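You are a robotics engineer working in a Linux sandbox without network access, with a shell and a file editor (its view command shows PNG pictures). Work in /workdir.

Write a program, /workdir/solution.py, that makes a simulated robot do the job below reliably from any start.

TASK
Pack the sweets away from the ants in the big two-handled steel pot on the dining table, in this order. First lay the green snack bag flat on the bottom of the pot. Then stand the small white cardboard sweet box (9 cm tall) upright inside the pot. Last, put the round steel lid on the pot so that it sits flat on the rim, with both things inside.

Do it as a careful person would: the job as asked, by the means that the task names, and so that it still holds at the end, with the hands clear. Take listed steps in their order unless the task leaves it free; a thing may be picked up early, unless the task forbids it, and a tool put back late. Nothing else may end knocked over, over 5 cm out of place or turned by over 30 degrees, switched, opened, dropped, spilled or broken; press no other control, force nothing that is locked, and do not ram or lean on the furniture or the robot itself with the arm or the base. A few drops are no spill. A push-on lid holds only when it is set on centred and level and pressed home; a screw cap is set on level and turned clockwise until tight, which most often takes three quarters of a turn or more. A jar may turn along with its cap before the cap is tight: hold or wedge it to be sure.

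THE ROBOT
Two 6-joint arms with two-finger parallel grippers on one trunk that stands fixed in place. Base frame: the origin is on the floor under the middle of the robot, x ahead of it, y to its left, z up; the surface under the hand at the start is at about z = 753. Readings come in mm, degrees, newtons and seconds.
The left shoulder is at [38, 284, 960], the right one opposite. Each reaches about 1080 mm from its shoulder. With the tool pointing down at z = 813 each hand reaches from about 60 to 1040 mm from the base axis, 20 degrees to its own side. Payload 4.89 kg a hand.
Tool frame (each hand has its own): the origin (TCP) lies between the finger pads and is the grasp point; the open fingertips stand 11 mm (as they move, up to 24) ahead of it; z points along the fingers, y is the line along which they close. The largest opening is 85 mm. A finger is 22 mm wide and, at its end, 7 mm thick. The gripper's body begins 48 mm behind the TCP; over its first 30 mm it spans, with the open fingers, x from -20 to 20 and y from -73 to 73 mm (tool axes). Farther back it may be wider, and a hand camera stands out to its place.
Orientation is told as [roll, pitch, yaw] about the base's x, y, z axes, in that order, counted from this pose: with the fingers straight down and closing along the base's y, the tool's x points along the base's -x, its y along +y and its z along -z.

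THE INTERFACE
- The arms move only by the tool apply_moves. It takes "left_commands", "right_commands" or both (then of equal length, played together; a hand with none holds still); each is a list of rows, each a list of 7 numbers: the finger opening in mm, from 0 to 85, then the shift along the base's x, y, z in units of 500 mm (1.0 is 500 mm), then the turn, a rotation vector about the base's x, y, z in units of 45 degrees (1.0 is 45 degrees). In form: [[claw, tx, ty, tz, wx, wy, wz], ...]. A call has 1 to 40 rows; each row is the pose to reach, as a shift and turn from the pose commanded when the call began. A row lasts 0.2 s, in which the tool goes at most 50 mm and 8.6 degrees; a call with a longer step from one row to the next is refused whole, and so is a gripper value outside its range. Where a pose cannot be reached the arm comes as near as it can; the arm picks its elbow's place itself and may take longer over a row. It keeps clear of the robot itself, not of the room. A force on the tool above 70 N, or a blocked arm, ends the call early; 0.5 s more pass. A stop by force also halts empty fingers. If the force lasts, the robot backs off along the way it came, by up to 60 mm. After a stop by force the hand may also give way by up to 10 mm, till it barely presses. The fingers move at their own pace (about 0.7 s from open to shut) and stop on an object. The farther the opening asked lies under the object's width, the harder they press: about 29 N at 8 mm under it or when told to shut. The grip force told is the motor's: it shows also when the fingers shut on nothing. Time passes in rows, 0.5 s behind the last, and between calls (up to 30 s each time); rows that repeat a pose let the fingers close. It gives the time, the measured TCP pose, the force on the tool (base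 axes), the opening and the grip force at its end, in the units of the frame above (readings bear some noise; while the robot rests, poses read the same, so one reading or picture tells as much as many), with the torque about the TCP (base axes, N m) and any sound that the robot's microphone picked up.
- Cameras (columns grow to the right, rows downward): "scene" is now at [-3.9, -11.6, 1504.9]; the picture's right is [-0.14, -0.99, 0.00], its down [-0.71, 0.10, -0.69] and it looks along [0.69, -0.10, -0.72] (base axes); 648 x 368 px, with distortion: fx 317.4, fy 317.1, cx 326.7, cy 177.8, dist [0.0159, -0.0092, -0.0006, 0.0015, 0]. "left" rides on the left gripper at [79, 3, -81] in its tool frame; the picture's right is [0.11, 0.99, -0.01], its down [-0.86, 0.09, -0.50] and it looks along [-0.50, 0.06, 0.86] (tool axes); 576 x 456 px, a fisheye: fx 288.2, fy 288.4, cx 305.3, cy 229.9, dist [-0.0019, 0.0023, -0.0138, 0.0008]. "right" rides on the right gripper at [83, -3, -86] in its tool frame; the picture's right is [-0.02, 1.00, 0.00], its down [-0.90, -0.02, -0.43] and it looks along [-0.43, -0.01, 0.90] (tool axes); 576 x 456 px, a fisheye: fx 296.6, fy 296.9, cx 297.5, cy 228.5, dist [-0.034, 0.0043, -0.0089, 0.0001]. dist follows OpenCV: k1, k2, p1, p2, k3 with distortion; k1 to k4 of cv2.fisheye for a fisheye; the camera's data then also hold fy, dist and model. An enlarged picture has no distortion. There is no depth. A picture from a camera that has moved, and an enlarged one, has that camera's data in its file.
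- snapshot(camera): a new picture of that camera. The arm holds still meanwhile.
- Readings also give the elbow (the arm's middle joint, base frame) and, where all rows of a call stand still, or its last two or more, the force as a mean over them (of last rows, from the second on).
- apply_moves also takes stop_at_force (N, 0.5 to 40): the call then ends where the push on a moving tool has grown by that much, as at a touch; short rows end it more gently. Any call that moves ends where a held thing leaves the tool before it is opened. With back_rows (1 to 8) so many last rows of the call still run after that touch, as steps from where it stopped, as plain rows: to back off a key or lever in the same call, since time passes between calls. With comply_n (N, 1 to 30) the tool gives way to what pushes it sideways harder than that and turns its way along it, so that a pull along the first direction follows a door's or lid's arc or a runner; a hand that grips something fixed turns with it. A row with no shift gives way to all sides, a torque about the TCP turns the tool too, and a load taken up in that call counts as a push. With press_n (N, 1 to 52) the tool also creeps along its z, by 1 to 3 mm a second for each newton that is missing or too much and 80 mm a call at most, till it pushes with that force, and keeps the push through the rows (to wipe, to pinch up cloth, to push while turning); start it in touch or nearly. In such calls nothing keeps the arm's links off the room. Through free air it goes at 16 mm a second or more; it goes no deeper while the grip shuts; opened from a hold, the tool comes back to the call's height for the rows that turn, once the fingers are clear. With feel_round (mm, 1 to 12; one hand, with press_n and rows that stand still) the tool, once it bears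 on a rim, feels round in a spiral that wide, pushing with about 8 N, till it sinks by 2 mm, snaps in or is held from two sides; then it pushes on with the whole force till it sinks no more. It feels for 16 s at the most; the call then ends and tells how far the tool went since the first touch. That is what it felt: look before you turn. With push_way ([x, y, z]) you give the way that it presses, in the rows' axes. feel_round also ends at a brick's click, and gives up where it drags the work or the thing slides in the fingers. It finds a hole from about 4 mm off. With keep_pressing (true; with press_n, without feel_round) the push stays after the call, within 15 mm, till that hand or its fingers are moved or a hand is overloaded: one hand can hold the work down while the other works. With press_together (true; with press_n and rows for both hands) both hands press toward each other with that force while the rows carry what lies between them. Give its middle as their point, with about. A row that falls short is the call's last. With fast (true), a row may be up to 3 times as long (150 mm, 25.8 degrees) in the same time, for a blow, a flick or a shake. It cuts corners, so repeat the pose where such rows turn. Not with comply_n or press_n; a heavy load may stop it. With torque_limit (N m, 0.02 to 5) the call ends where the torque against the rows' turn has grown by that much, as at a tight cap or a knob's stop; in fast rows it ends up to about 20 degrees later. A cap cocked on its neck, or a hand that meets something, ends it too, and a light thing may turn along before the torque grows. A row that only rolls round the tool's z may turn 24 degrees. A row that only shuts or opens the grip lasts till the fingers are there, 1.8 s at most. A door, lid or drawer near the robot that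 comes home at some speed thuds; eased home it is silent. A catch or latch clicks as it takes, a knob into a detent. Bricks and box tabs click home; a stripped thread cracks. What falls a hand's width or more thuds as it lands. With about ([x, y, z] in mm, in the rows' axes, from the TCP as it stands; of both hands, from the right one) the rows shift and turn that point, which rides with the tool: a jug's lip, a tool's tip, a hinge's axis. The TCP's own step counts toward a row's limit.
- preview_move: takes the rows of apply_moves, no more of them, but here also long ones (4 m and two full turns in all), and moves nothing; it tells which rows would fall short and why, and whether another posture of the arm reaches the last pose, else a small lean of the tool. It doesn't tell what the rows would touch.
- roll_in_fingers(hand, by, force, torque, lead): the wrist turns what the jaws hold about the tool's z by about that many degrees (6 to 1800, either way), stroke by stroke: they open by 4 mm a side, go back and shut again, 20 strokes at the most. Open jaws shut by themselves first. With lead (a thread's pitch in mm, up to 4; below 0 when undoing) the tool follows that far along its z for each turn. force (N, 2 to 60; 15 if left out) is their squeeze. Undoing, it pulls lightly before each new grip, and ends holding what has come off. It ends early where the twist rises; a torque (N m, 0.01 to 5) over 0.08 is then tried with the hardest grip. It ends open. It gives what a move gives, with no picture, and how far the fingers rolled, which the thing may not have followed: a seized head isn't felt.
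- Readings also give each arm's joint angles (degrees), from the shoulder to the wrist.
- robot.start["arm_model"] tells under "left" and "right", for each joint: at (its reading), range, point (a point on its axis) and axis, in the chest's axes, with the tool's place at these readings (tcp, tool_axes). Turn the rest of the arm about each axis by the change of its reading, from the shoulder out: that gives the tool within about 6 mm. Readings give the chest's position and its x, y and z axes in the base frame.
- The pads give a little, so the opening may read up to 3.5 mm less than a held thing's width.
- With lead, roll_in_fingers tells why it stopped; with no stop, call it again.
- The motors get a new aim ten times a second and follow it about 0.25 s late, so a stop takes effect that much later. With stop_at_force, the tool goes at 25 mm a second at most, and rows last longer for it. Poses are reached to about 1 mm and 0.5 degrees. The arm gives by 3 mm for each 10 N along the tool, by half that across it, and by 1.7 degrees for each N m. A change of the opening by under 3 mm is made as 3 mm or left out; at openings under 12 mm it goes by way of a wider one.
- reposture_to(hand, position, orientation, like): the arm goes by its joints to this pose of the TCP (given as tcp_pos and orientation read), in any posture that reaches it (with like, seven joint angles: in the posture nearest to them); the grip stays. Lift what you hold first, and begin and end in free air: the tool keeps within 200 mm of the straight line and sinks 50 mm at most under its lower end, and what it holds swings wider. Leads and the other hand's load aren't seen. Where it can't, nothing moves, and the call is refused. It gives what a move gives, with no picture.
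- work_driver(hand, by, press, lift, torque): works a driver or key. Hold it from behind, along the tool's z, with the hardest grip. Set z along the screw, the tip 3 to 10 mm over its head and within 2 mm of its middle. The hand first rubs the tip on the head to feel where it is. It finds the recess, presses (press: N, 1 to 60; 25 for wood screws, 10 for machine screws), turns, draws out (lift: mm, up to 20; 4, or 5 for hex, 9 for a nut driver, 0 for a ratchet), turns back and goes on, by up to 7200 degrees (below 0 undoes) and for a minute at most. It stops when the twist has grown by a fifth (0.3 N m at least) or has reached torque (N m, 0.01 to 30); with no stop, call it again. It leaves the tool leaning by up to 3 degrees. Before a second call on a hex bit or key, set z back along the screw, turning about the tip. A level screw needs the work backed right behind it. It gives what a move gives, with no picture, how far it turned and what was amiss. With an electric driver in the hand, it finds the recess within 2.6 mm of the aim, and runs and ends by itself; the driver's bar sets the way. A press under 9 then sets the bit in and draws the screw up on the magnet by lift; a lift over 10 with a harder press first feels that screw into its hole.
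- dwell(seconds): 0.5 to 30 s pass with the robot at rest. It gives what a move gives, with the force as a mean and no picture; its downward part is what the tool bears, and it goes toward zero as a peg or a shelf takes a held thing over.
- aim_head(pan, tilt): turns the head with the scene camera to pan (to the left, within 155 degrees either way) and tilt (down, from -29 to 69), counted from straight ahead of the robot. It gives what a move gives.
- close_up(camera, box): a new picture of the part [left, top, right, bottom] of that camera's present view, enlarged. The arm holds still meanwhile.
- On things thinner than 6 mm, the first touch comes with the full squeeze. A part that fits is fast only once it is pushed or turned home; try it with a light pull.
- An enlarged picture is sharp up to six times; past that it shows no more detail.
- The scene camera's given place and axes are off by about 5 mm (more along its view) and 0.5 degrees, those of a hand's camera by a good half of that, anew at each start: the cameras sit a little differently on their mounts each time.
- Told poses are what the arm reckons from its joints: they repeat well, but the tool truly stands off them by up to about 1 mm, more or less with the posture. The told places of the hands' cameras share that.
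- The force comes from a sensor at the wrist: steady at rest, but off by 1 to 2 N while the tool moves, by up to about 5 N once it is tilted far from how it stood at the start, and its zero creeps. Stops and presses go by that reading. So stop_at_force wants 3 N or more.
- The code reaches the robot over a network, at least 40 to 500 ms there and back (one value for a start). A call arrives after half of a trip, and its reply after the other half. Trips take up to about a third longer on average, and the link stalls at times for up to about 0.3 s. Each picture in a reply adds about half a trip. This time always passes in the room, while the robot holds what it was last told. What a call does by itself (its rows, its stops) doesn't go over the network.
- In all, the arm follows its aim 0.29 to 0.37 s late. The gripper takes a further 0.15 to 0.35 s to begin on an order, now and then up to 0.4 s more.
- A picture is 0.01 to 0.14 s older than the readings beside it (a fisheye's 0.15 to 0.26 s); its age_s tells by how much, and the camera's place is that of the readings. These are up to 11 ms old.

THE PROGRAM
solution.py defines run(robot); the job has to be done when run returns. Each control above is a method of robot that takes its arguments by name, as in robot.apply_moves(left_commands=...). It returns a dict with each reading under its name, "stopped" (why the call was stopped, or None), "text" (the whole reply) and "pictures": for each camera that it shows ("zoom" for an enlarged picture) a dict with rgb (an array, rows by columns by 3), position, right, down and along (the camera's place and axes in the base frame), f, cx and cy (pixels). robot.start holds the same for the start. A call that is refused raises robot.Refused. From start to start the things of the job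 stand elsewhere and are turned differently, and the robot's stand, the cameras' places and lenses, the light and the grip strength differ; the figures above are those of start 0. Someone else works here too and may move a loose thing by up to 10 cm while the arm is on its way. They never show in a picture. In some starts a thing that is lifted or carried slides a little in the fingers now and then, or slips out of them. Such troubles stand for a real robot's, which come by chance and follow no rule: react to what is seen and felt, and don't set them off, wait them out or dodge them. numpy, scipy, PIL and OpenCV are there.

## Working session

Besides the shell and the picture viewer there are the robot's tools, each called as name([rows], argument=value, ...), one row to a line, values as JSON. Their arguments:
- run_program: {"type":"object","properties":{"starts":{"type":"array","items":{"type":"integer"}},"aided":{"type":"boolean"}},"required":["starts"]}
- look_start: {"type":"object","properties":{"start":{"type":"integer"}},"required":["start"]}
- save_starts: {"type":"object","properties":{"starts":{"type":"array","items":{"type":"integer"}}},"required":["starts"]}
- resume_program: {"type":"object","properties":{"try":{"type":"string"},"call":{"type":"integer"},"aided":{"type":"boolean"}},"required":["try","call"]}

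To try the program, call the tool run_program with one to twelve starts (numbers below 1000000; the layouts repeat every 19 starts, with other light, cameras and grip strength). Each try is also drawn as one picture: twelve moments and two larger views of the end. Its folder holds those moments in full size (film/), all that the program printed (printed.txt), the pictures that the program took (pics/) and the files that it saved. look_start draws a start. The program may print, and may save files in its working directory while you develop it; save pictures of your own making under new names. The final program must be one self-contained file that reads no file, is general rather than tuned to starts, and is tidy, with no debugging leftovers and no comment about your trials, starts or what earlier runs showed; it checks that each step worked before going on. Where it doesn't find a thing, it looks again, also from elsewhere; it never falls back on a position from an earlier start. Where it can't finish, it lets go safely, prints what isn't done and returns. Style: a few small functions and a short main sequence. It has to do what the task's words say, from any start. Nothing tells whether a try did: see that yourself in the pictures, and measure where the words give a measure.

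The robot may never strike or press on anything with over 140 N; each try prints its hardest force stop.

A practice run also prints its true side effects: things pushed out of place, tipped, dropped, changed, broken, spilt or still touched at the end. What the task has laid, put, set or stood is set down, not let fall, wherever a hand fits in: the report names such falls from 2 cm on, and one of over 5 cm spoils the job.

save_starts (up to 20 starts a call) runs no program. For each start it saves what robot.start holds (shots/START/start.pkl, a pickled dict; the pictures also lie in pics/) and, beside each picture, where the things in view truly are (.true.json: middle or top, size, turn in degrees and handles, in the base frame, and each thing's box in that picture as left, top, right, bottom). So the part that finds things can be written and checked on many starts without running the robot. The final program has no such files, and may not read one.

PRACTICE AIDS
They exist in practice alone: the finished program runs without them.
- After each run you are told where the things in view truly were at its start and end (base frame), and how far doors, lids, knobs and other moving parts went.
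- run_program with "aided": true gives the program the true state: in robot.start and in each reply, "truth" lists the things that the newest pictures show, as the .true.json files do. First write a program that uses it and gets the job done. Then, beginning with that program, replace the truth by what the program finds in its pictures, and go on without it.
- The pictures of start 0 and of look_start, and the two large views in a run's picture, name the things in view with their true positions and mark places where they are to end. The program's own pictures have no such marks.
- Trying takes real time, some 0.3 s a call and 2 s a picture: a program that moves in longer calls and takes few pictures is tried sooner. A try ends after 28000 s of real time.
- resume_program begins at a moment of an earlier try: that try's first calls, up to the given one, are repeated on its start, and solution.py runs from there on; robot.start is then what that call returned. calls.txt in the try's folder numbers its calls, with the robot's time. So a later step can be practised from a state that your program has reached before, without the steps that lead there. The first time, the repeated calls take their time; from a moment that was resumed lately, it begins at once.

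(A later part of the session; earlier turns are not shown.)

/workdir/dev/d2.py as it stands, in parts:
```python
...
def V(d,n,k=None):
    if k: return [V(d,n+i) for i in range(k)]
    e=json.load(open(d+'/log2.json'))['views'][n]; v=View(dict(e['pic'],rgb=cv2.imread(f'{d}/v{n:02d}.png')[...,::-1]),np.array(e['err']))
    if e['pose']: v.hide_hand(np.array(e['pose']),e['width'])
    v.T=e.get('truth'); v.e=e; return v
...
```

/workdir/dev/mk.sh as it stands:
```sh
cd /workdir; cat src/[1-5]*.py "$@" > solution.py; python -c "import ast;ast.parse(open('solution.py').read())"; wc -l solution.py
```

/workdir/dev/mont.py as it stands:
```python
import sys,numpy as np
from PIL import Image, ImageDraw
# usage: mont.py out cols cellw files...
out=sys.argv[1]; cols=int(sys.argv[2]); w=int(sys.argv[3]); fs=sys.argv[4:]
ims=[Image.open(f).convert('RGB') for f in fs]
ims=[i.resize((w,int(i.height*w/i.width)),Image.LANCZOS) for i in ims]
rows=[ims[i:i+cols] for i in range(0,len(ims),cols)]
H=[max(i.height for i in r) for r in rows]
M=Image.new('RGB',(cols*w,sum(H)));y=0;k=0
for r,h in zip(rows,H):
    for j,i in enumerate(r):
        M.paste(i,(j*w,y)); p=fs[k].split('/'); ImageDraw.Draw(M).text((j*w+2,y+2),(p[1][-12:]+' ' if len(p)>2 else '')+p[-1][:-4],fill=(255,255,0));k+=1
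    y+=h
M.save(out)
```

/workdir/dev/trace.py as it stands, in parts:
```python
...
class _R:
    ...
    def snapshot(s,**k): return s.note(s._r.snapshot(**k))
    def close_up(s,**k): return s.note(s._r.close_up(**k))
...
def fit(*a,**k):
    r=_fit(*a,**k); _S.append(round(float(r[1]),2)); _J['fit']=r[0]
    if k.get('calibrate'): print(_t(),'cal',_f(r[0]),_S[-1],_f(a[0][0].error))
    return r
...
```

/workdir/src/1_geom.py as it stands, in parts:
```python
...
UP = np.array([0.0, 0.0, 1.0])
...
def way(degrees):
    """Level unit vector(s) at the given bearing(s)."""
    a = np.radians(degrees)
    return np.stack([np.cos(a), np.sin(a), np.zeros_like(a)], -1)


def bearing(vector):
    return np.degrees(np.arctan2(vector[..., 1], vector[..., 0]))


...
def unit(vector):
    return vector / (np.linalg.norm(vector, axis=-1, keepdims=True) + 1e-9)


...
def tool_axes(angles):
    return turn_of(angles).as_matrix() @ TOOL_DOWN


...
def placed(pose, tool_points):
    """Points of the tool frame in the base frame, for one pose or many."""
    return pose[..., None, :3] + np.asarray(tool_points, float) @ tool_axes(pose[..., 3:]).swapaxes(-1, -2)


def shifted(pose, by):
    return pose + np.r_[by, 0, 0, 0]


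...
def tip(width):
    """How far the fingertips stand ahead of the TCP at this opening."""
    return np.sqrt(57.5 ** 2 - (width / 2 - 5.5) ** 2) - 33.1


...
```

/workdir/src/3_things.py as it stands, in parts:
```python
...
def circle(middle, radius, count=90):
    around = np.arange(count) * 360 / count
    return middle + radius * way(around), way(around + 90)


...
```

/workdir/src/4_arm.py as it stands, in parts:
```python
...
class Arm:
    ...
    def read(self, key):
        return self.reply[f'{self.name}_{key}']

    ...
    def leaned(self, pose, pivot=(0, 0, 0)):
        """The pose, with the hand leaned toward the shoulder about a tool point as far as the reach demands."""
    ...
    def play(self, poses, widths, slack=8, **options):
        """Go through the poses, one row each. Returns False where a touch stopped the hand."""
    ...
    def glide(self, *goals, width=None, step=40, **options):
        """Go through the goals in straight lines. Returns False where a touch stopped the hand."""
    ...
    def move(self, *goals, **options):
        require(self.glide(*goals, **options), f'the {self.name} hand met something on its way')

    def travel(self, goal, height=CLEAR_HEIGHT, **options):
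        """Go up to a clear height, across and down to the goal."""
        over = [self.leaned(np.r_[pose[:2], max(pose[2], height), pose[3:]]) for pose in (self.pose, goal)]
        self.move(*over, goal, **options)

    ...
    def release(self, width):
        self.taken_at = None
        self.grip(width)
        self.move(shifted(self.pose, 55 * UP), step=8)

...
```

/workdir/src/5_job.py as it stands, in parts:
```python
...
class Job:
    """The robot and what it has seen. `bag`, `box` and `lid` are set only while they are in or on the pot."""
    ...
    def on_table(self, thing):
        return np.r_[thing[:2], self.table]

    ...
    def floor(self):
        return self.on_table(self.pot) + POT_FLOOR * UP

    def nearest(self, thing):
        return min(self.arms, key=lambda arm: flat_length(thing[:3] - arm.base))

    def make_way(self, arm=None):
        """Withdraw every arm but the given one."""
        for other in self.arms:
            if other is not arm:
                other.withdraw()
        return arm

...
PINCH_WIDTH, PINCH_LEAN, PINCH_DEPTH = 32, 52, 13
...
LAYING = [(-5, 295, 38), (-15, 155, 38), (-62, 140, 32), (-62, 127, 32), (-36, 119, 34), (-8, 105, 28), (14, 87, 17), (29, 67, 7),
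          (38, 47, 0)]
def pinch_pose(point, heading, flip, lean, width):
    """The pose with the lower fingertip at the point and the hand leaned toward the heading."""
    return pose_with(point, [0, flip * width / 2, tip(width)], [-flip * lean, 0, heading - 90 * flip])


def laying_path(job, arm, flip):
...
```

run_program(starts=[51,55,60,63,57,58,61,62], aided=true)

```text
start 51: the program ran to its end; ended at 578 s after 271 calls; force stops 0; side effects: none; picture: runs/020_start51/film.png
truly, at the start (base frame, mm): coconut candy bag middle [497.0, -225.0, 755.0]; sweet box middle [453.0, -391.0, 785.0], turned 154.0 degrees; pot lid middle [557.0, 28.0, 762.0], turned 105.0 degrees; stock pot middle [809.0, -72.0, 816.0], turned 84.0 degrees; vitamin tub middle [684.0, -399.0, 919.0], turned 99.0 degrees; milk powder tin middle [685.0, -404.0, 820.0], turned 99.0 degrees; tea box middle [463.0, -503.0, 783.0], turned 94.0 degrees; tea glass middle [777.0, -321.0, 796.0], turned 85.0 degrees; small glass middle [490.0, -570.0, 783.0], turned 80.0 degrees
truly, at the end (base frame, mm): coconut candy bag middle [495.0, -216.0, 755.0]; sweet box middle [453.0, -391.0, 785.0], turned 154.0 degrees; pot lid middle [557.0, 28.0, 762.0], turned 105.0 degrees; stock pot middle [809.0, -72.0, 816.0], turned 84.0 degrees; vitamin tub middle [684.0, -399.0, 919.0], turned 99.0 degrees; tea box middle [463.0, -503.0, 783.0], turned 94.0 degrees; small glass middle [490.0, -570.0, 783.0], turned 80.0 degrees
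FORCE bag_low
Trouble: forced drop.
Trouble: the bag is no longer where it was.
Trouble: the bag is no longer where it was.
Trouble: the bag is no longer where it was.
Trouble: the bag is no longer where it was.
Trouble: the bag is no longer where it was.
Trouble: the bag is no longer where it was.
Trouble: the bag is no longer where it was.
Trouble: the bag is no longer where it was.
Trouble: the bag is no longer where it was.
Trouble: the bag is no longer where it was.
Trouble: the bag is no longer where it was.
Trouble: the bag is no longer where it was.
Not done: lay the bag flat in the pot; stand the box upright in the pot; put the lid flat on the pot's rim

start 55: the program ran to its end; ended at 637 s after 332 calls; force stops 0; side effects: none; picture: runs/020_start55/film.png
truly, at the start (base frame, mm): coconut candy bag middle [476.0, -202.0, 766.0]; sweet box middle [821.0, -282.0, 795.0], turned -131.0 degrees; pot lid middle [545.0, 57.0, 774.0], turned 96.0 degrees; stock pot middle [802.0, -86.0, 827.0], turned 102.0 degrees; vitamin tub middle [643.0, -442.0, 925.0], turned 89.0 degrees; milk powder tin middle [642.0, -447.0, 829.0], turned 89.0 degrees; tea glass middle [688.0, -323.0, 807.0], turned 39.0 degrees; tea box middle [441.0, -466.0, 793.0], turned 63.0 degrees; small glass middle [466.0, -543.0, 795.0], turned 69.0 degrees
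truly, at the end (base frame, mm): coconut candy bag middle [582.0, -193.0, 767.0]; sweet box middle [821.0, -282.0, 795.0], turned -131.0 degrees; pot lid middle [545.0, 57.0, 774.0], turned 96.0 degrees; stock pot middle [802.0, -86.0, 827.0], turned 102.0 degrees; vitamin tub middle [643.0, -442.0, 925.0], turned 89.0 degrees; tea box middle [441.0, -466.0, 793.0], turned 63.0 degrees; small glass middle [466.0, -543.0, 795.0], turned 69.0 degrees; milk powder tin middle [642.0, -447.0, 829.0], turned 89.0 degrees
FORCE bag_high
Trouble: forced drop.
Trouble: the bag is no longer where it was.
Trouble: the bag is no longer where it was.
Trouble: the bag is no longer where it was.
Trouble: the bag is no longer where it was.
Trouble: the bag is no longer where it was.
Trouble: the bag is no longer where it was.
Trouble: the bag is no longer where it was.
Trouble: the bag is no longer where it was.
Trouble: the bag is no longer where it was.
Trouble: the bag is no longer where it was.
Trouble: the bag is no longer where it was.
Trouble: the bag is no longer where it was.
Not done: lay the bag flat in the pot; stand the box upright in the pot; put the lid flat on the pot's rim

start 60: the program ran to its end; ended at 483 s after 205 calls; force stops 0; side effects: none; picture: runs/020_start60/film.png
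truly, at the start (base frame, mm): coconut candy bag middle [479.0, -9.0, 770.0]; sweet box middle [458.0, -116.0, 799.0], turned 163.0 degrees; pot lid middle [507.0, 264.0, 778.0], turned 95.0 degrees; stock pot middle [781.0, 158.0, 831.0], turned 99.0 degrees; vitamin tub middle [638.0, -179.0, 928.0], turned 145.0 degrees; milk powder tin middle [642.0, -182.0, 833.0], turned 144.0 degrees; tea box middle [471.0, -284.0, 796.0], turned 112.0 degrees; tea glass middle [739.0, -69.0, 811.0], turned 82.0 degrees; small glass middle [477.0, -353.0, 799.0], turned 83.0 degrees
truly, at the end (base frame, mm): pot lid middle [781.0, 158.0, 928.0], turned 95.0 degrees; stock pot middle [781.0, 158.0, 831.0], turned 99.0 degrees; small glass middle [477.0, -353.0, 799.0], turned 83.0 degrees; tea box middle [471.0, -284.0, 796.0], turned 112.0 degrees
FORCE box_y
Trouble: forced drop.
FORCE lid_high
Trouble: forced drop.
Done.

start 63: the program ran to its end; ended at 577 s after 304 calls; force stops 0; side effects: stock pot lid was dropped, not set down; pot lid was let fall 5 cm into its place; picture: runs/020_start63/film.png
truly, at the start (base frame, mm): coconut candy bag middle [592.0, -93.0, 765.0]; sweet box middle [602.0, -301.0, 796.0], turned 155.0 degrees; pot lid middle [644.0, 152.0, 773.0], turned 108.0 degrees; stock pot middle [901.0, 41.0, 826.0], turned 74.0 degrees; vitamin tub middle [725.0, -321.0, 924.0], turned 88.0 degrees; tea box middle [556.0, -370.0, 794.0], turned 94.0 degrees; milk powder tin middle [724.0, -326.0, 828.0], turned 88.0 degrees; small glass middle [562.0, -436.0, 794.0], turned 78.0 degrees
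truly, at the end (base frame, mm): pot lid middle [832.0, 42.0, 923.0], turned 112.0 degrees; stock pot middle [901.0, 41.0, 826.0], turned 74.0 degrees; small glass middle [562.0, -436.0, 794.0], turned 78.0 degrees; tea box middle [556.0, -370.0, 794.0], turned 94.0 degrees; vitamin tub middle [725.0, -321.0, 924.0], turned 88.0 degrees
FORCE box_x
Trouble: forced drop.
Trouble: the lid is no longer where it was.
FORCE lid_70
Trouble: forced drop.
Trouble: the bag was not found.
Not done: lay the bag flat in the pot; stand the box upright in the pot; put the lid flat on the pot's rim

start 57: the program ran to its end; ended at 469 s after 246 calls; force stops 0; side effects: none; picture: runs/020_start57/film.png
truly, at the start (base frame, mm): coconut candy bag middle [526.0, -121.0, 767.0]; sweet box middle [564.0, -243.0, 798.0], turned -96.0 degrees; pot lid middle [572.0, 138.0, 774.0], turned 72.0 degrees; stock pot middle [852.0, -3.0, 828.0], turned 73.0 degrees; vitamin tub middle [743.0, -350.0, 931.0], turned 133.0 degrees; milk powder tin middle [746.0, -354.0, 831.0], turned 132.0 degrees; tea glass middle [793.0, -217.0, 808.0], turned 101.0 degrees; tea box middle [492.0, -390.0, 795.0], turned 57.0 degrees; small glass middle [483.0, -463.0, 796.0], turned 76.0 degrees; omelette plate middle [900.0, -388.0, 765.0], turned 30.0 degrees
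truly, at the end (base frame, mm): sweet box middle [564.0, -243.0, 798.0], turned -96.0 degrees; pot lid middle [572.0, 139.0, 774.0], turned 72.0 degrees; stock pot middle [852.0, -3.0, 828.0], turned 73.0 degrees; small glass middle [483.0, -463.0, 796.0], turned 76.0 degrees; tea box middle [492.0, -390.0, 795.0], turned 57.0 degrees; vitamin tub middle [743.0, -350.0, 931.0], turned 133.0 degrees
FORCE bag_high
Trouble: forced drop.
Trouble: the bag is not in the fingers.
Trouble: the bag is not in the fingers.
Trouble: the bag is not in the fingers.
Trouble: the bag was not found.
Not done: lay the bag flat in the pot; stand the box upright in the pot; put the lid flat on the pot's rim

start 58: the program ran to its end; ended at 944 s after 392 calls; force stops 0; side effects: none; picture: runs/020_start58/film.png
truly, at the start (base frame, mm): coconut candy bag middle [521.0, -56.0, 770.0]; sweet box middle [508.0, -229.0, 798.0], turned 106.0 degrees; pot lid middle [558.0, 191.0, 778.0], turned 83.0 degrees; stock pot middle [827.0, 100.0, 831.0], turned 105.0 degrees; vitamin tub middle [672.0, -245.0, 933.0], turned 105.0 degrees; milk powder tin middle [673.0, -250.0, 835.0], turned 105.0 degrees; tea box middle [507.0, -334.0, 796.0], turned 103.0 degrees; tea glass middle [760.0, -123.0, 811.0], turned 82.0 degrees
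truly, at the end (base frame, mm): coconut candy bag middle [540.0, -127.0, 770.0]; stock pot top [827.0, 100.0, 761.0], turned 105.0 degrees; sweet box middle [508.0, -229.0, 798.0], turned 106.0 degrees; pot lid middle [558.0, 191.0, 778.0], turned 83.0 degrees; stock pot middle [827.0, 100.0, 831.0], turned 105.0 degrees; tea box middle [507.0, -334.0, 796.0], turned 103.0 degrees; small glass middle [565.0, -402.0, 799.0], turned 53.0 degrees; vitamin tub middle [672.0, -245.0, 933.0], turned 105.0 degrees
FORCE bag_low
Trouble: forced drop.
Trouble: the bag is not in the fingers.
Trouble: the bag is not in the fingers.
Trouble: the bag is not in the fingers.
Trouble: the bag is not in the fingers.
Trouble: the bag is no longer where it was.
Trouble: the bag is not in the fingers.
Trouble: the bag is no longer where it was.
Trouble: the bag is no longer where it was.
Trouble: the bag is no longer where it was.
Trouble: the bag is not in the fingers.
Trouble: the bag is not in the fingers.
Trouble: the bag is no longer where it was.
Not done: lay the bag flat in the pot; stand the box upright in the pot; put the lid flat on the pot's rim

start 61: the program ran to its end; ended at 376 s after 189 calls; force stops 0; side effects: gum box tipped; gum box on the floor; gum box was dropped, not set down; picture: runs/020_start61/film.png
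truly, at the start (base frame, mm): coconut candy bag middle [577.0, -40.0, 757.0]; sweet box middle [564.0, -182.0, 785.0], turned 115.0 degrees; pot lid middle [587.0, 220.0, 765.0], turned 94.0 degrees; stock pot middle [871.0, 129.0, 818.0], turned 104.0 degrees; vitamin tub middle [722.0, -255.0, 918.0], turned 85.0 degrees; tea box middle [570.0, -316.0, 783.0], turned 104.0 degrees; milk powder tin middle [722.0, -260.0, 820.0], turned 85.0 degrees; small glass middle [578.0, -384.0, 786.0], turned 84.0 degrees; tea glass middle [873.0, -109.0, 798.0], turned 108.0 degrees
truly, at the end (base frame, mm): coconut candy bag middle [886.0, 119.0, 762.0]; stock pot top [871.0, 129.0, 748.0], turned 104.0 degrees; sweet box middle [226.0, -519.0, 7.0], turned 147.0 degrees; pot lid middle [587.0, 220.0, 765.0], turned 94.0 degrees; stock pot middle [871.0, 129.0, 818.0], turned 104.0 degrees; small glass middle [578.0, -384.0, 786.0], turned 84.0 degrees
FORCE box_high
Trouble: forced drop.
Trouble: the box was not found.
Not done: stand the box upright in the pot; put the lid flat on the pot's rim

start 62: the program ran to its end; ended at 532 s after 250 calls; force stops 0; side effects: pot lid was let fall 4 cm into its place; picture: runs/020_start62/film.png
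truly, at the start (base frame, mm): coconut candy bag middle [566.0, -221.0, 767.0]; sweet box middle [581.0, -338.0, 796.0], turned -152.0 degrees; pot lid middle [634.0, 24.0, 775.0], turned 87.0 degrees; stock pot middle [889.0, -115.0, 828.0], turned 94.0 degrees; vitamin tub middle [747.0, -453.0, 933.0], turned 46.0 degrees; milk powder tin middle [743.0, -456.0, 832.0], turned 46.0 degrees; tea box middle [499.0, -487.0, 794.0], turned 76.0 degrees; small glass middle [494.0, -558.0, 796.0], turned 71.0 degrees
truly, at the end (base frame, mm): pot lid middle [820.0, -114.0, 925.0], turned 69.0 degrees; stock pot middle [889.0, -115.0, 828.0], turned 94.0 degrees; tea box middle [499.0, -487.0, 794.0], turned 76.0 degrees; small glass middle [494.0, -558.0, 796.0], turned 71.0 degrees; vitamin tub middle [747.0, -453.0, 933.0], turned 46.0 degrees
FORCE box_y
Trouble: forced drop.
FORCE lid_70
Trouble: forced drop.
Trouble: the bag was not found.
Not done: lay the bag flat in the pot; stand the box upright in the pot; put the lid flat on the pot's rim
```

```bash
cd /workdir && cat dev/d2.py; for s in 51 55 57 58; do echo == $s; grep -E "bag|STOP|FORCE" runs/020_start$s/out.txt | grep -v "+3\|+1 " | head -17 | tr -s ' ' | sed 's/, / /g; s/\.0//g' | cut -c1-190; done
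```

```text
import json,glob,sys,time,os,pickle,types
for f in sorted(glob.glob('/workdir/src/[1-5]*.py')): exec(open(f).read())
np.set_printoptions(precision=1,suppress=True,linewidth=220,legacy='1.25')
def V(d,n,k=None):
    if k: return [V(d,n+i) for i in range(k)]
    e=json.load(open(d+'/log2.json'))['views'][n]; v=View(dict(e['pic'],rgb=cv2.imread(f'{d}/v{n:02d}.png')[...,::-1]),np.array(e['err']))
    if e['pose']: v.hide_hand(np.array(e['pose']),e['width'])
    v.T=e.get('truth'); v.e=e; return v
def lines(d): return [l.replace(', ',',').split() for l in open(d+'/out.txt') if l[0].isdigit()]
def draw(v,P,col=(255,0,255),im=None):
    if im is None: im=(v.camera['rgb']*(0.6+0.4*v.free[...,None])).astype('u1').copy()
    for u in v.project(P): cv2.circle(im,(int(u[0]*8),int(u[1]*8)),8,col,-1,cv2.LINE_AA,3)
    return im
def sheet(ims,cols,w,out='dev/v.png'):
    ims=[cv2.resize(i,(w,int(w*.79)),interpolation=cv2.INTER_AREA) for i in ims]
    while len(ims)%cols: ims.append(ims[0]*0)
    cv2.imwrite(out,np.vstack([np.hstack(ims[i:i+cols]) for i in range(0,len(ims),cols)])[...,::-1])
== 51
78 see_bag v12+4 [497.6 -225.6 757.3 92.4 0.7 3.1 -0.6 3.4 -0.6 -3.5 0.5 -3] m2.13 0.93 | T [497 -225 755] top 26 z [14 15 15 14]
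78 plan bag 68.1 right [495 -157 743] [0 1 0] 1
84 unmoved bag_outline v16 True 0.97 [0.5 2.5]
90 STOP right left [0.8 0.4 10.2] [-0.6 -0.9 2] 
91 STOP right left [0.8 0.5 10.2] [-0.2 -1.1 2.1] 
92 unmoved bag_outline v17 True 0.96 [0.6 1.9]
FORCE bag_low
135 see_bag v22+4 [495.3 -217.4 757.6 91.6 -1.2 2.4 0.4 3.6 -0 -3 0.8 -3] m2.14 0.83 | T [495 -216 755] top 26 z [10 15 15 12]
135 plan bag 67.9 right [494 -150 743] [0 1 0] 1
140 unmoved bag_outline v26 False 0.97 [-1.1 7.4]
Trouble: the bag is no longer where it was.
172 see_bag v31+4 [495.3 -217.4 757.5 91.6 -1.2 2.4 0.4 3.7 -0.1 -3 1 -3.1] m2.14 0.84 | T [495 -216 755] top 26 z [10 15 15 12]
172 plan bag 67.9 right [494 -150 743] [0 1 0] 1
177 unmoved bag_outline v35 False 0.97 [-0.9 7.3]
Trouble: the bag is no longer where it was.
208 see_bag v40+4 [495.3 -217.4 757.4 91.6 -1 2.3 0.2 3.7 -0.2 -3.2 0.9 -2.9] m2.14 0.85 | T [495 -216 755] top 26 z [10 15 15 12]
208 plan bag 67.9 right [494 -149 743] [0 1 0] 1
== 55
72 see_bag v12+4 [475.9 -201.9 768 90.4 1.2 3.6 -0.5 3.4 -0.9 -4 0.1 -3] m2.13 0.87 | T [476 -202 766] top 27 z [16 16 16 15]
72 plan bag 68.1 right [475 -133 753] [0 1 0] 1
78 unmoved bag_outline v16 True 0.92 [2.3 3.1]
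84 STOP right left [0.5 -0 10.8] [0 -0.5 2.1] 
85 STOP right left [0.5 0.8 10] [0.3 0.9 3.6] 
86 unmoved bag_outline v17 True 0.9 [1.5 2.9]
FORCE bag_high
125 see_bag v22+4 [580.9 -192.6 768.9 102.6 0.2 2.3 0.5 1.8 -0.6 -2.4 -0.1 -1.7] m2.14 0.8 | T [582 -193 767] top 31 z [20 24 14 13]
125 plan bag 69.2 right [566 -126 753] [0 1 0] 1
130 unmoved bag_outline v26 True 0.61 [2.3 0.5]
136 STOP right left [0.4 0.5 10.8] [0.3 -0.1 0.8] 
138 STOP right left [0.4 0.7 10.8] [-0.1 0.5 0.8] 
138 unmoved bag_outline v27 False 0.81 [5.1 -5]
Trouble: the bag is no longer where it was.
168 see_bag v32+4 [580.8 -192.7 769 102.6 0.6 2.5 0.5 1.6 -0.6 -2.4 -0.5 -1.7] m2.14 0.81 | T [582 -193 767] top 31 z [20 25 14 12]
168 plan bag 69.2 right [566 -126 753] [0 1 0] 1
172 unmoved bag_outline v36 True 0.66 [2 0.6]
== 57
69 see_bag v12+4 [525.5 -122 769.9 90.1 0.5 3.1 -0.3 3.2 -0.5 -3.4 0.4 -3] m27 0.94 | T [526 -121 767] top 26 z [14 15 15 14]
69 plan bag 68.5 right [525 -54 754] [0 1 0] 1
75 unmoved bag_outline v16 True 0.97 [0.7 3.9]
80 STOP right left [0.2 0.2 10.2] [1.8 -2.8 -1.4] 
82 STOP right left [0.2 0.7 9.7] [2.5 -2.9 -1.1] 
83 unmoved bag_outline v17 True 0.94 [0 4.3]
FORCE bag_high
122 see_bag v22+4 [565.4 -75.1 770.5 84.5 1 3.4 1.2 2.2 2.8 -4 -5 -1.6] m1.92 0.77 | T [566 -73 767] top 26 z [18 19 2 9]
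122 plan bag 40.3 right [571 -9 754] [0 1 0] 1
127 unmoved bag_outline v26 True 0.9 [0.2 -2.4]
132 STOP right left [-0.2 0.3 10.7] [1.8 -2.3 -2] 
134 STOP right left [-0.2 0.4 10.6] [1.9 -2.6 -1.8] 
135 unmoved bag_outline v27 True 0.84 [-0.3 1.4]
Trouble: the bag is not in the fingers.
179 see_bag v33+4 [564.8 -91.8 770.6 78.9 -0 3.2 1.9 2.4 3.1 -4 -5 -1.7] m1.91 0.77 | T [565 -90 767] top 26 z [18 19 2 7]
179 plan bag 33.6 right [577 -27 754] [0 1 0] 1
185 unmoved bag_outline v37 True 0.92 [-0.2 -1.3]
== 58
88 see_bag v12+4 [520.2 -56 772.6 95.6 -0 2.6 0.1 2.6 0.1 -2.7 -0.2 -2.5] m2.13 0.96 | T [521 -56 770] top 27 z [16 16 16 15]
88 plan bag 51.7 right [514 12 757] [0 1 0] -1
96 unmoved bag_outline v16 True 0.94 [-0.1 1.6]
103 STOP right left [0.5 0.1 10.4] [2.1 0.4 1.7] 
104 STOP right left [0.6 0.8 9.3] [1.6 0.1 2.6] 
106 unmoved bag_outline v17 True 0.94 [0.5 2.2]
FORCE bag_low
156 see_bag v22+4 [515.3 -14 772.3 106.7 -4.2 1.6 3.6 3.5 3.2 -2.9 -2.6 -2.2] m20 0.8 | T [515 -11 769] top 27 z [3 16 16 5]
156 plan bag 65.8 left [497 48 757] [0 1 0] 1
168 unmoved bag_outline v26 True 0.97 [0.8 1.5]
174 STOP left left [0.9 0.3 10.6] [0.3 1.2 1.2] 
176 STOP left left [0.8 0.5 10.5] [-0.4 0.6 1.6] 
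177 unmoved bag_outline v27 True 0.93 [1.2 0.1]
Trouble: the bag is not in the fingers.
228 see_bag v33+4 [519.6 -30.9 772.3 107.5 -0.3 2.9 2.8 2.2 4.3 -4.2 -6.8 -0.9] m22 0.85 | T [519 -28 769] top 27 z [3 16 15 5]
228 plan bag 64.5 left [499 30 757] [0 1 0] -1
243 unmoved bag_outline v37 True 0.94 [-0.4 4.2]
```

```bash
cd /workdir && for s in 60 62 63; do echo == $s; grep -E "box|STOP|FORCE|grip" runs/020_start$s/out.txt | grep -v "+1 " | sed -n '/FORCE box/,/FORCE lid/p' | tr -s ' ' | sed 's/, / /g; s/\.0//g' | cut -c1-200; done; grep -h "see_bag.*+3.*| T" runs/020_start6*/out.txt | grep -v None | sed 's/.*\] m/m/'
```

```text
== 60
FORCE box_y
194 grip 51.9 51.7 0
212 see_box v31+3 None m0.68 0.31 0.22 m0.74 0.34 0.34 m0.72 0.47 0.17 | T [445 -111 780] yaw -8 tilt 90
230 see_box v34+4 [446.2 -111.1 778.7 161.6 46.4 28.3 85.9 0 90.2] m0.49 0.39 0.2 m0.97 0.29 0.1 m1.39 0.88 0.29 | T [445 -111 780] yaw -8 tilt 90
230 plan box 0.6 right 28 [405 -97 791 0 45 162] [467 -9 844 0 -45 -1]
241 unmoved box_outline v38 True 0.99 [-1.4 0]
244 unmoved box_outline v39 True 1 [-1.3 -0.1]
247 grip 21.3 26.9 20.1
271 STOP right left [0.3 0.3 11.1] [0.1 1.2 0.9] 
272 STOP right left [0.2 0.3 11.1] [0.6 1.5 0.6] 
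274 grip 38.3 38.1 0.2
293 see_box v42+3 None m0.68 0.32 0.23 m0.74 0.35 0.35 m0.73 0.51 0.17 | T [490 -9 799] yaw -1 tilt 0
312 see_box v45+4 [490.4 -9.2 798.2 -1.6 48 26.9 85 -0.2 -0.2] m1.38 0.97 0.16 m0.63 0.17 0.23 m0.61 0.3 0.17 | T [490 -9 799] yaw -1 tilt 0
312 plan box 16.8 left 27 [490 -9 847 0 0 -2] [836 164 853 0 0 8]
327 unmoved box_outline v49 True 1 [0.6 -0.5]
330 unmoved box_outline v50 True 1 [0.9 -0.4]
332 grip 19.9 26.9 32.4
354 STOP left left [-0.1 -0.5 11.7] [-0.4 0 0.7] 
355 STOP left left [-0.1 -0.5 11.7] [-0.3 -0.1 0.4] 
357 grip 36.9 37.6 0
377 see_box v53+3 [835 162.8 804.9 7.5 47.1 26.3 85 -1.7 -0.7] m1.29 0.94 0.3 m0.75 0.4 0.34 m11 0.53 0.44 | T [835 165 804] yaw 8 tilt 0
398 grip 20 31.6 34.3
FORCE lid_high
== 62
FORCE box_y
174 grip 71.9 72.8 0
191 see_box v31+3 None m0.89 0.35 0.39 m0.75 0.38 0.15 m1.22 0.53 0.2 | T [612 -304 767] yaw 174 tilt 90
205 see_box v34+4 [612.3 -304.3 766.9 173.3 47.6 28.8 86.1 90.3 1.3] m0.51 0.35 0.44 m1.38 0.94 0.3 m0.66 0.52 0.2 | T [612 -304 767] yaw 174 tilt 90
205 plan box 1 right 48 [617 -263 778 -2 45 82] [556 -217 839 0 -45 -21]
215 unmoved box_outline v38 True 1 [-0.6 -1.2]
218 unmoved box_outline v39 True 1 [-0.7 -1.3]
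221 grip 40.6 46.2 18.3
245 STOP right left [-0.4 0.3 9.7] [-2.1 -0.8 1.5] 
246 STOP right left [-0.6 0.3 9.6] [-2.8 -0.9 0.9] 
249 grip 57.6 58.5 0.1
268 see_box v42+3 None m0.91 0.34 0.36 m0.77 0.4 0.13 m1.24 0.54 0.23 | T [566 -221 796] yaw 70 tilt 0
282 see_box v45+4 [566.2 -220.4 795.8 69.4 47.5 28 85.5 0.2 0] m1.44 0.94 0.23 m0.67 0.38 0.19 m0.64 0.3 0.13 | T [566 -221 796] yaw 70 tilt 0
282 plan box 17.3 right 48 [568 -221 842 0 8 -21] [873 -51 847 0 8 -76]
291 unmoved box_outline v49 True 1 [-0.2 0.1]
294 unmoved box_outline v50 True 1 [-0.2 0.4]
296 grip 40.5 45.9 19.2
318 STOP right left [0.3 0.3 9.8] [-0.3 1.2 -0.1] 
320 STOP right left [0.3 0.2 9.7] [-0.7 0.8 1.3] 
322 grip 57.5 58.1 0.1
342 see_box v53+3 [872.6 -49 801.6 14.3 47 27.2 85.8 -1 -0.5] m17 0.8 0.35 m0.78 0.32 0.42 m1.23 0.56 0.5 | T [873 -49 801] yaw 14 tilt 0
376 grip 20 31.6 34.5
FORCE lid_70
== 63
FORCE box_x
178 grip 54.1 54.2 0.1
193 see_box v31+3 None m0.83 0.38 0.4 m0.85 0.42 0.32 m1.18 0.48 0.37 | T [549 -220 776] yaw -27 tilt 90
210 see_box v34+4 [549.8 -220 775.8 140.1 48.1 30.2 90.4 -0 90.4] m0.57 0.36 0.72 m0.89 0.32 0.19 m1.46 0.89 0.37 | T [549 -220 776] yaw -27 tilt 90
210 plan box 0.7 right 30 [515 -191 788 0 45 140] [580 -90 843 0 -45 -9]
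221 unmoved box_outline v38 True 0.99 [-2.1 1.4]
223 unmoved box_outline v39 True 0.98 [-2.3 0.8]
226 grip 23.2 29.1 15
250 STOP right left [0.2 -0.3 8.2] [1.4 0.6 2.2] 
251 STOP right left [0.1 -0.3 8.2] [1.5 1.2 2.5] 
253 grip 40.2 40.3 0
271 see_box v42+3 None m0.84 0.41 0.37 m0.85 0.43 0.28 m1.17 0.48 0.35 | T [592 -93 796] yaw -9 tilt 0
289 see_box v45+4 [592.3 -92.6 795.9 170.7 50.2 28.7 89.8 0.1 0.2] m1.45 0.96 0.19 m0.66 0.28 0.17 m0.70 0.23 0.15 | T [592 -93 796] yaw -9 tilt 0
289 plan box 9.8 left 50 [592 -95 844 0 8 -99] [837 76 850 0 8 -28]
303 unmoved box_outline v49 True 0.98 [1 -1.9]
305 unmoved box_outline v50 True 0.95 [0.8 -2]
307 grip 43.2 48.7 14.6
328 STOP left left [-0.2 0.5 8.8] [-0.6 0.5 -0.1] 
330 STOP left left [-0.2 0.2 8.7] [-0.2 0.6 0.4] 
331 grip 60.2 60.8 0
351 see_box v53+3 [836.8 75.9 800.9 62.6 49.9 28.6 86.9 -2.5 -0.3] m1.21 0.87 0.36 m0.91 0.44 0.43 m1.19 0.52 0.47 | T [835 77 801] yaw 62 tilt 0
382 see_box v62+3 [836.5 75.4 800.9 62.9 49.9 28.8 87 -2.4 0.7] m1.21 0.88 0.43 m0.86 0.43 0.43 m1.20 0.53 0.41 | T [835 77 801] yaw 62 tilt 0
440 grip 20 31.6 25.8
FORCE lid_70
m1.50 0.46 | T [737.0, 156.0, 786.0] top 59 z [20, 6, 44, 48]
m1.50 0.47 | T [737.0, 156.0, 786.0] top 59 z [20, 6, 44, 48]
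m1.50 0.46 | T [737.0, 156.0, 786.0] top 59 z [20, 6, 44, 48]
m1.47 0.54 | T [737.0, 156.0, 786.0] top 59 z [20, 6, 44, 48]
m1.47 0.46 | T [737.0, 156.0, 786.0] top 59 z [20, 6, 44, 48]
m1.70 0.93 | T [886.0, 119.0, 762.0] top 32 z [26, 25, 26, 29]
m1.70 0.94 | T [886.0, 119.0, 762.0] top 32 z [26, 25, 26, 29]
m1.90 0.86 | T [901.0, -131.0, 772.0] top 39 z [38, 11, 17, 14]
m1.91 0.85 | T [901.0, -131.0, 772.0] top 39 z [38, 11, 17, 14]
m1.89 0.86 | T [901.0, -131.0, 772.0] top 39 z [38, 11, 17, 14]
m1.90 0.87 | T [901.0, -131.0, 772.0] top 39 z [38, 11, 17, 14]
m2.07 0.87 | T [915.0, 35.0, 770.0] top 31 z [26, 20, 21, 19]
m2.07 0.82 | T [915.0, 35.0, 770.0] top 31 z [26, 20, 21, 19]
m2.06 0.85 | T [915.0, 35.0, 770.0] top 31 z [26, 20, 21, 19]
m2.00 0.81 | T [915.0, 35.0, 770.0] top 31 z [26, 20, 21, 19]
m2.00 0.83 | T [915.0, 35.0, 770.0] top 31 z [26, 20, 21, 19]
```

```bash
cd /workdir && grep -E "bag|STOP|grip|pot" runs/020_start60/out.txt | head -18 | tail -13| tr -s ' ' | sed 's/, / /g' | cut -c1-200; python3 dev/mont.py dev/v.png 2 576 runs/020_start60/v1[78].png runs/020_start60/v2[13].png
```

```text
83 see_bag v12+4 [479.5 -8.9 771.9 96.3 0.8 3.0 -0.7 3.6 -1.0 -3.7 0.9 -2.9] m2.12 0.95 | T [479.0 -9.0 770.0] top 26 z [15 15 15 14]
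83 plan bag 69.1 left [472 59 757] [0 1 0] 1
94 unmoved bag_outline v16 True 0.95 [0.1 1.8]
100 STOP left left [0.7 -0.7 10.3] [-0.8 1.3 2.0] 
101 STOP left left [0.7 -0.6 10.3] [-0.3 1.7 1.8] 
102 unmoved bag_outline v17 True 0.93 [-0.3 1.9]
131 grip 32 32.5 0.0
138 see_pot v20+1 [793.4 161.3 907.3 117.2] m1.14 0.77 
151 see_pot v21+3 [780.3 156.6 907.4 118.3] m1.19 0.98 | T [781.0 158.0 831.0] yaw 99.0 tilt 0
151 see_pot v20+1 [793.3 161.1 907.3 117.2] m1.15 0.77 
151 see_bag v21+3 [734.1 177.8 779.0 276.4 5.7 1.8 -3.8 -6.0 -0.2 4.4 -1.7 -0.3] m1.50 0.46 | T [737.0 156.0 786.0] top 59 z [20 6 44 48]
188 grip 20.4 27.2 31.8
194 grip 51.9 51.7 0.0
```

View /workdir/dev/v.png

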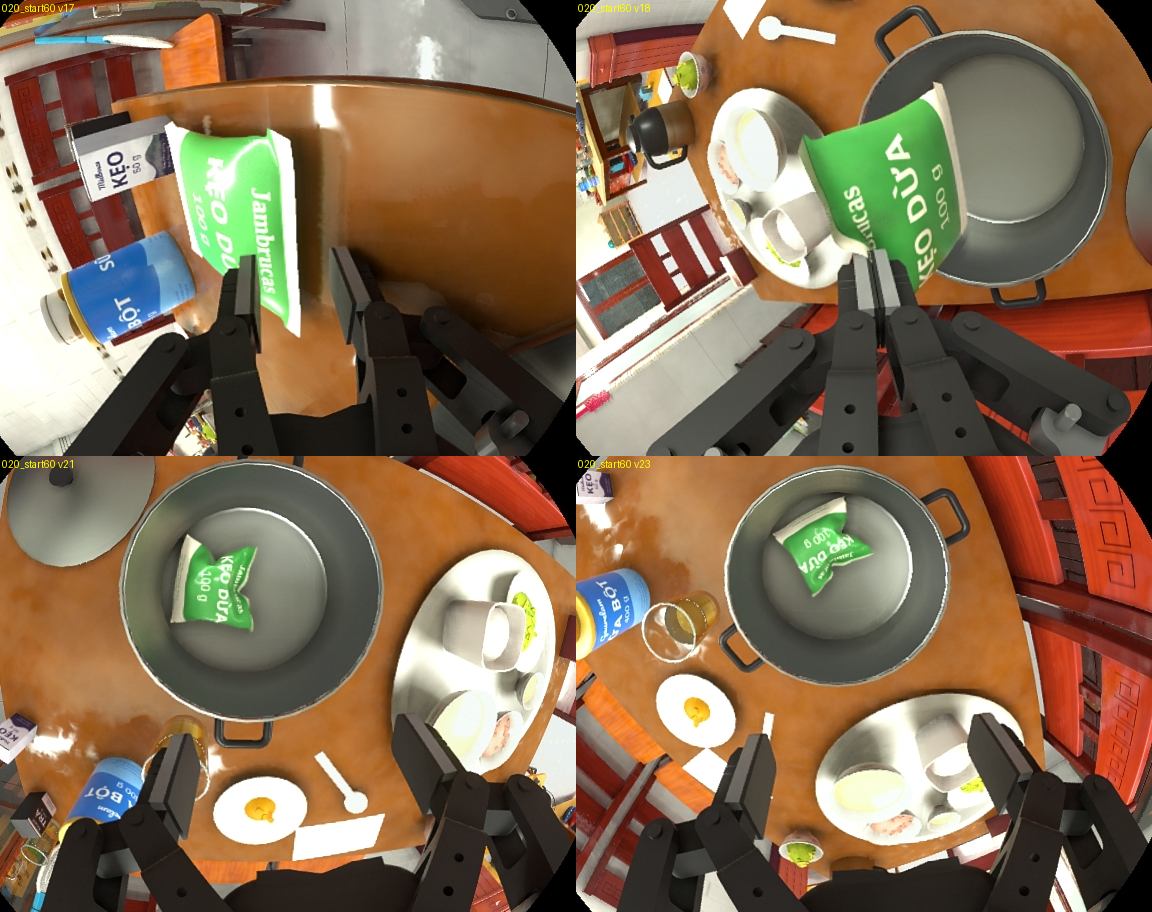

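```bash
cd /workdir && cat > dev/hang.py <<'E'
from d2 import *
np.set_printoptions(precision=0)
for d in sys.argv[1:]:
    L=json.load(open(d+'/log2.json'))['views']
    for n,e in enumerate(L):
        if e['pose'] and e['width']<3 and 'coconut candy bag' in e['truth']:
            p=np.array(e['pose']); t=placed(p,[[0,0,tip(0)]])[0]; z=tool_axes(p[3:])[:,2]; hd=bearing(-z); F=np.array([way(hd),way(hd+90),UP])
            B=e['truth']['coconut candy bag']; C=(np.array(B['corners'])-t)@F.T; C=C[np.argsort(C[:,2])]
            if abs(B['centre'][2]-t[2])<90: print(d[5:],n,'mid',(B['centre']-t)@F.T,'far',C[0],C[1],'near',C[2],C[3])
E
cd dev; python3 hang.py ../runs/013_* ../runs/020_* | tr -s ' ' | sed 's/\.//g'; cat ../runs/020_start60/calls.txt | sed -n 38,52p | tr '\n' ';'
```

```text
ns/013_start19 18 mid [-10 7 -54] far [ -32 -41 -122] [ -24 68 -116] near [ 7 -52 5] [14 57 12]
ns/013_start21 18 mid [-10 9 -57] far [ -27 -40 -126] [ -21 68 -119] near [ 5 -51 3] [12 58 7]
ns/013_start22 18 mid [ -6 -9 -57] far [ -22 37 -129] [ -12 -71 -118] near [-3 53 4] [ 16 -55 7]
ns/013_start29 18 mid [-23 12 -43] far [ -64 -23 -110] [-52 83 -86] near [ 6 -55 3] [25 42 14]
ns/013_start30 18 mid [-10 2 -56] far [ -24 55 -122] [ -23 -54 -121] near [ 9 -53 8] [ 6 58 9]
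ns/013_start31 18 mid [-14 4 -54] far [ -37 -47 -121] [ -31 63 -115] near [ 8 -56 4] [11 53 14]
ns/013_start32 18 mid [-33 9 -41] far [-79 -40 -96] [-78 68 -85] near [ 18 -42 -10] [12 53 18]
ns/013_start33 18 mid [ -9 11 -48] far [-24 81 -97] [-16 75 -76] near [ -2 -52 -18] [ 11 -55 0]
ns/013_start34 18 mid [-17 -5 -48] far [ -42 42 -117] [ -40 -67 -104] near [13 54 2] [ 15 -48 12]
ns/013_start35 18 mid [-27 3 -48] far [ -61 -51 -106] [ -61 58 -105] near [ 9 -52 9] [ 9 57 10]
ns/013_start36 18 mid [ -8 -11 -51] far [ -24 33 -123] [ -13 -75 -110] near [ 4 48 1] [ 14 -54 12]
ns/013_start37 18 mid [-18 -10 -48] far [ -49 31 -118] [-43 -76 -99] near [ 8 53 4] [ 15 -49 12]
ns/020_start57 61 mid [ 48 -19 -31] far [-26 -2 -35] [128 -38 -34] near [-30 -13 -32] [126 -28 -29]
ns/020_start60 18 mid [ -2 12 -52] far [ -8 72 -112] [ -8 72 -112] near [ 15 -36 -101] [ -2 -48 -2]
ns/020_start61 18 mid [ -4 3 -55] far [ -14 -49 -124] [ -12 59 -121] near [ 1 55 -9] [ 3 -52 11]
ns/020_start62 18 mid [-12 -5 -56] far [ -33 41 -126] [ -23 -68 -115] near [ 2 57 3] [ 16 -50 8]
ns/020_start63 18 mid [-11 8 -54] far [ -32 -38 -125] [ -25 70 -114] near [ 8 -53 -2] [11 53 16]
38 88.5 s apply_moves;39 93.7 s apply_moves;40 94.0 s snapshot;41 96.4 s apply_moves;42 99.6 s apply_moves;43 101.1 s apply_moves;44 102.1 s apply_moves;45 102.3 s snapshot;46 104.5 s apply_moves;47 107.7 s apply_moves;48 110.5 s apply_moves;49 115.6 s apply_moves;50 115.8 s snapshot;51 116.1 s close_up;52 119.1 s apply_moves;
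```

```bash
cd /workdir/dev && python3 - <<'E'
from d2 import *
d='../runs/020_start60'; vs=V(d,9,3); print([v.e['pose'] is not None for v in vs])
for r in (100,106,112): print(fit(vs,lambda p,e:circle(p[:3],p[3]),np.array([781,158,764,r]),[3,3,8,8],(4,2)))
E
cd /workdir; cat > dev/x_lay.py <<'E'

PATH=[(-15, 295, 50), (-25, 160, 55), (-66, 142, 55), (-66, 126, 55), (-36, 115, 55), (-8, 101, 46), (2, 92, 36), (13, 80, 23), (26, 63, 11), (38, 47, 0)]
VAR=(52,13,0.8,10,2)
def run(robot):
    np.set_printoptions(precision=0,suppress=True,linewidth=200,legacy='1.25')
    lean,depth,z0,z1,slow=VAR; LAYING[:]=PATH
    T={}; n=[0]; out=open('out.txt','w',buffering=1)
    def note(r): T.update({t['name']:t for t in r['truth'] if 'centre' in t}); return r
    def snap(box=(190,170,420,380)):
        r=note(robot.close_up(camera=arm.name,box=list(box))); cv2.imwrite('c%d.png'%n[0],r['pictures']['zoom']['rgb'][...,::-1]); n[0]+=1
    note(robot.start); job=Job(robot); job.make_way(); note(robot.snapshot(camera='scene'))
    p=T['stock pot']; job.table=p['foot_top_z'][0]; job.pot=np.r_[p['centre'][:2],job.table+150,118]
    C=np.array(T['coconut candy bag']['corners']); order=np.argsort(-C[:,1]); m=C[order[:2]].mean(0); outward=unit((m-C.mean(0))*[1,1,0]); seal=job.on_table(m); flip=1
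    arm=job.nearest(job.pot)
    def pose(distance, height, width=PINCH_WIDTH): return pinch_pose(seal + distance * outward + height * UP, bearing(outward), flip, lean, width)
    arm.travel(pose(6, 25), width=PINCH_WIDTH); h=5.7
    arm.move(pose(6, h+z0),pose(-depth, h+z0), step=4)
    widths=[w for w in (26,20,14,8) for _ in range(slow)]+[0]*4
    arm.play(np.array([pose(-depth, h+z0 + (z1-z0) * (1 - w / PINCH_WIDTH), w) for w in widths]), widths)
    arm.move(shifted(arm.pose, 110 * UP - 30 * outward), step=12)
    over, lowered, *laying = laying_path(job, arm, flip)
    hd=bearing(arm.base-job.floor); F=np.array([way(hd),way(hd+90),UP])
    arm.travel(over, over[2], step=30)
    arm.move(lowered, laying[0], step=15); snap((130,40,470,380))
    t=placed(arm.pose,[[0,0,tip(0)]])[0]; B=T['coconut candy bag']; C=(np.array(B['corners'])-t)@F.T; C=C[np.argsort(C[:,2])]
    print('f%d'%arm.read('finger_force'),'mid',(B['centre']-t)@F.T,'far',C[0],C[1],end=' ',file=out)
    arm.glide(*laying[1:], step=5, stop_at_force=9); snap((130,40,470,380))
    arm.release(PINCH_WIDTH)
    arm.travel(arm.leaned(np.r_[job.pot[:2],job.pot[2]+110,0,0,bearing(job.floor-arm.base)]),width=85); snap((190,50,420,260))
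    B=T['coconut candy bag']; print('=> top %d'%(B['top_z']-job.floor[2]),(B['centre']-job.floor)@F.T,np.array(B['corners'])[:,2]-job.floor[2],file=out)
E
sh dev/mk.sh dev/x_lay.py
```

```text
[True, True, True]
(array([780.2, 157.9, 762.3, 103.2]), 0.1820176957998159)
(array([781.1, 158.7, 766.4, 106. ]), 0.43712070434654166)
(array([780.7, 157.6, 765.9, 111.8]), 0.6813588767780676)
927 solution.py
```

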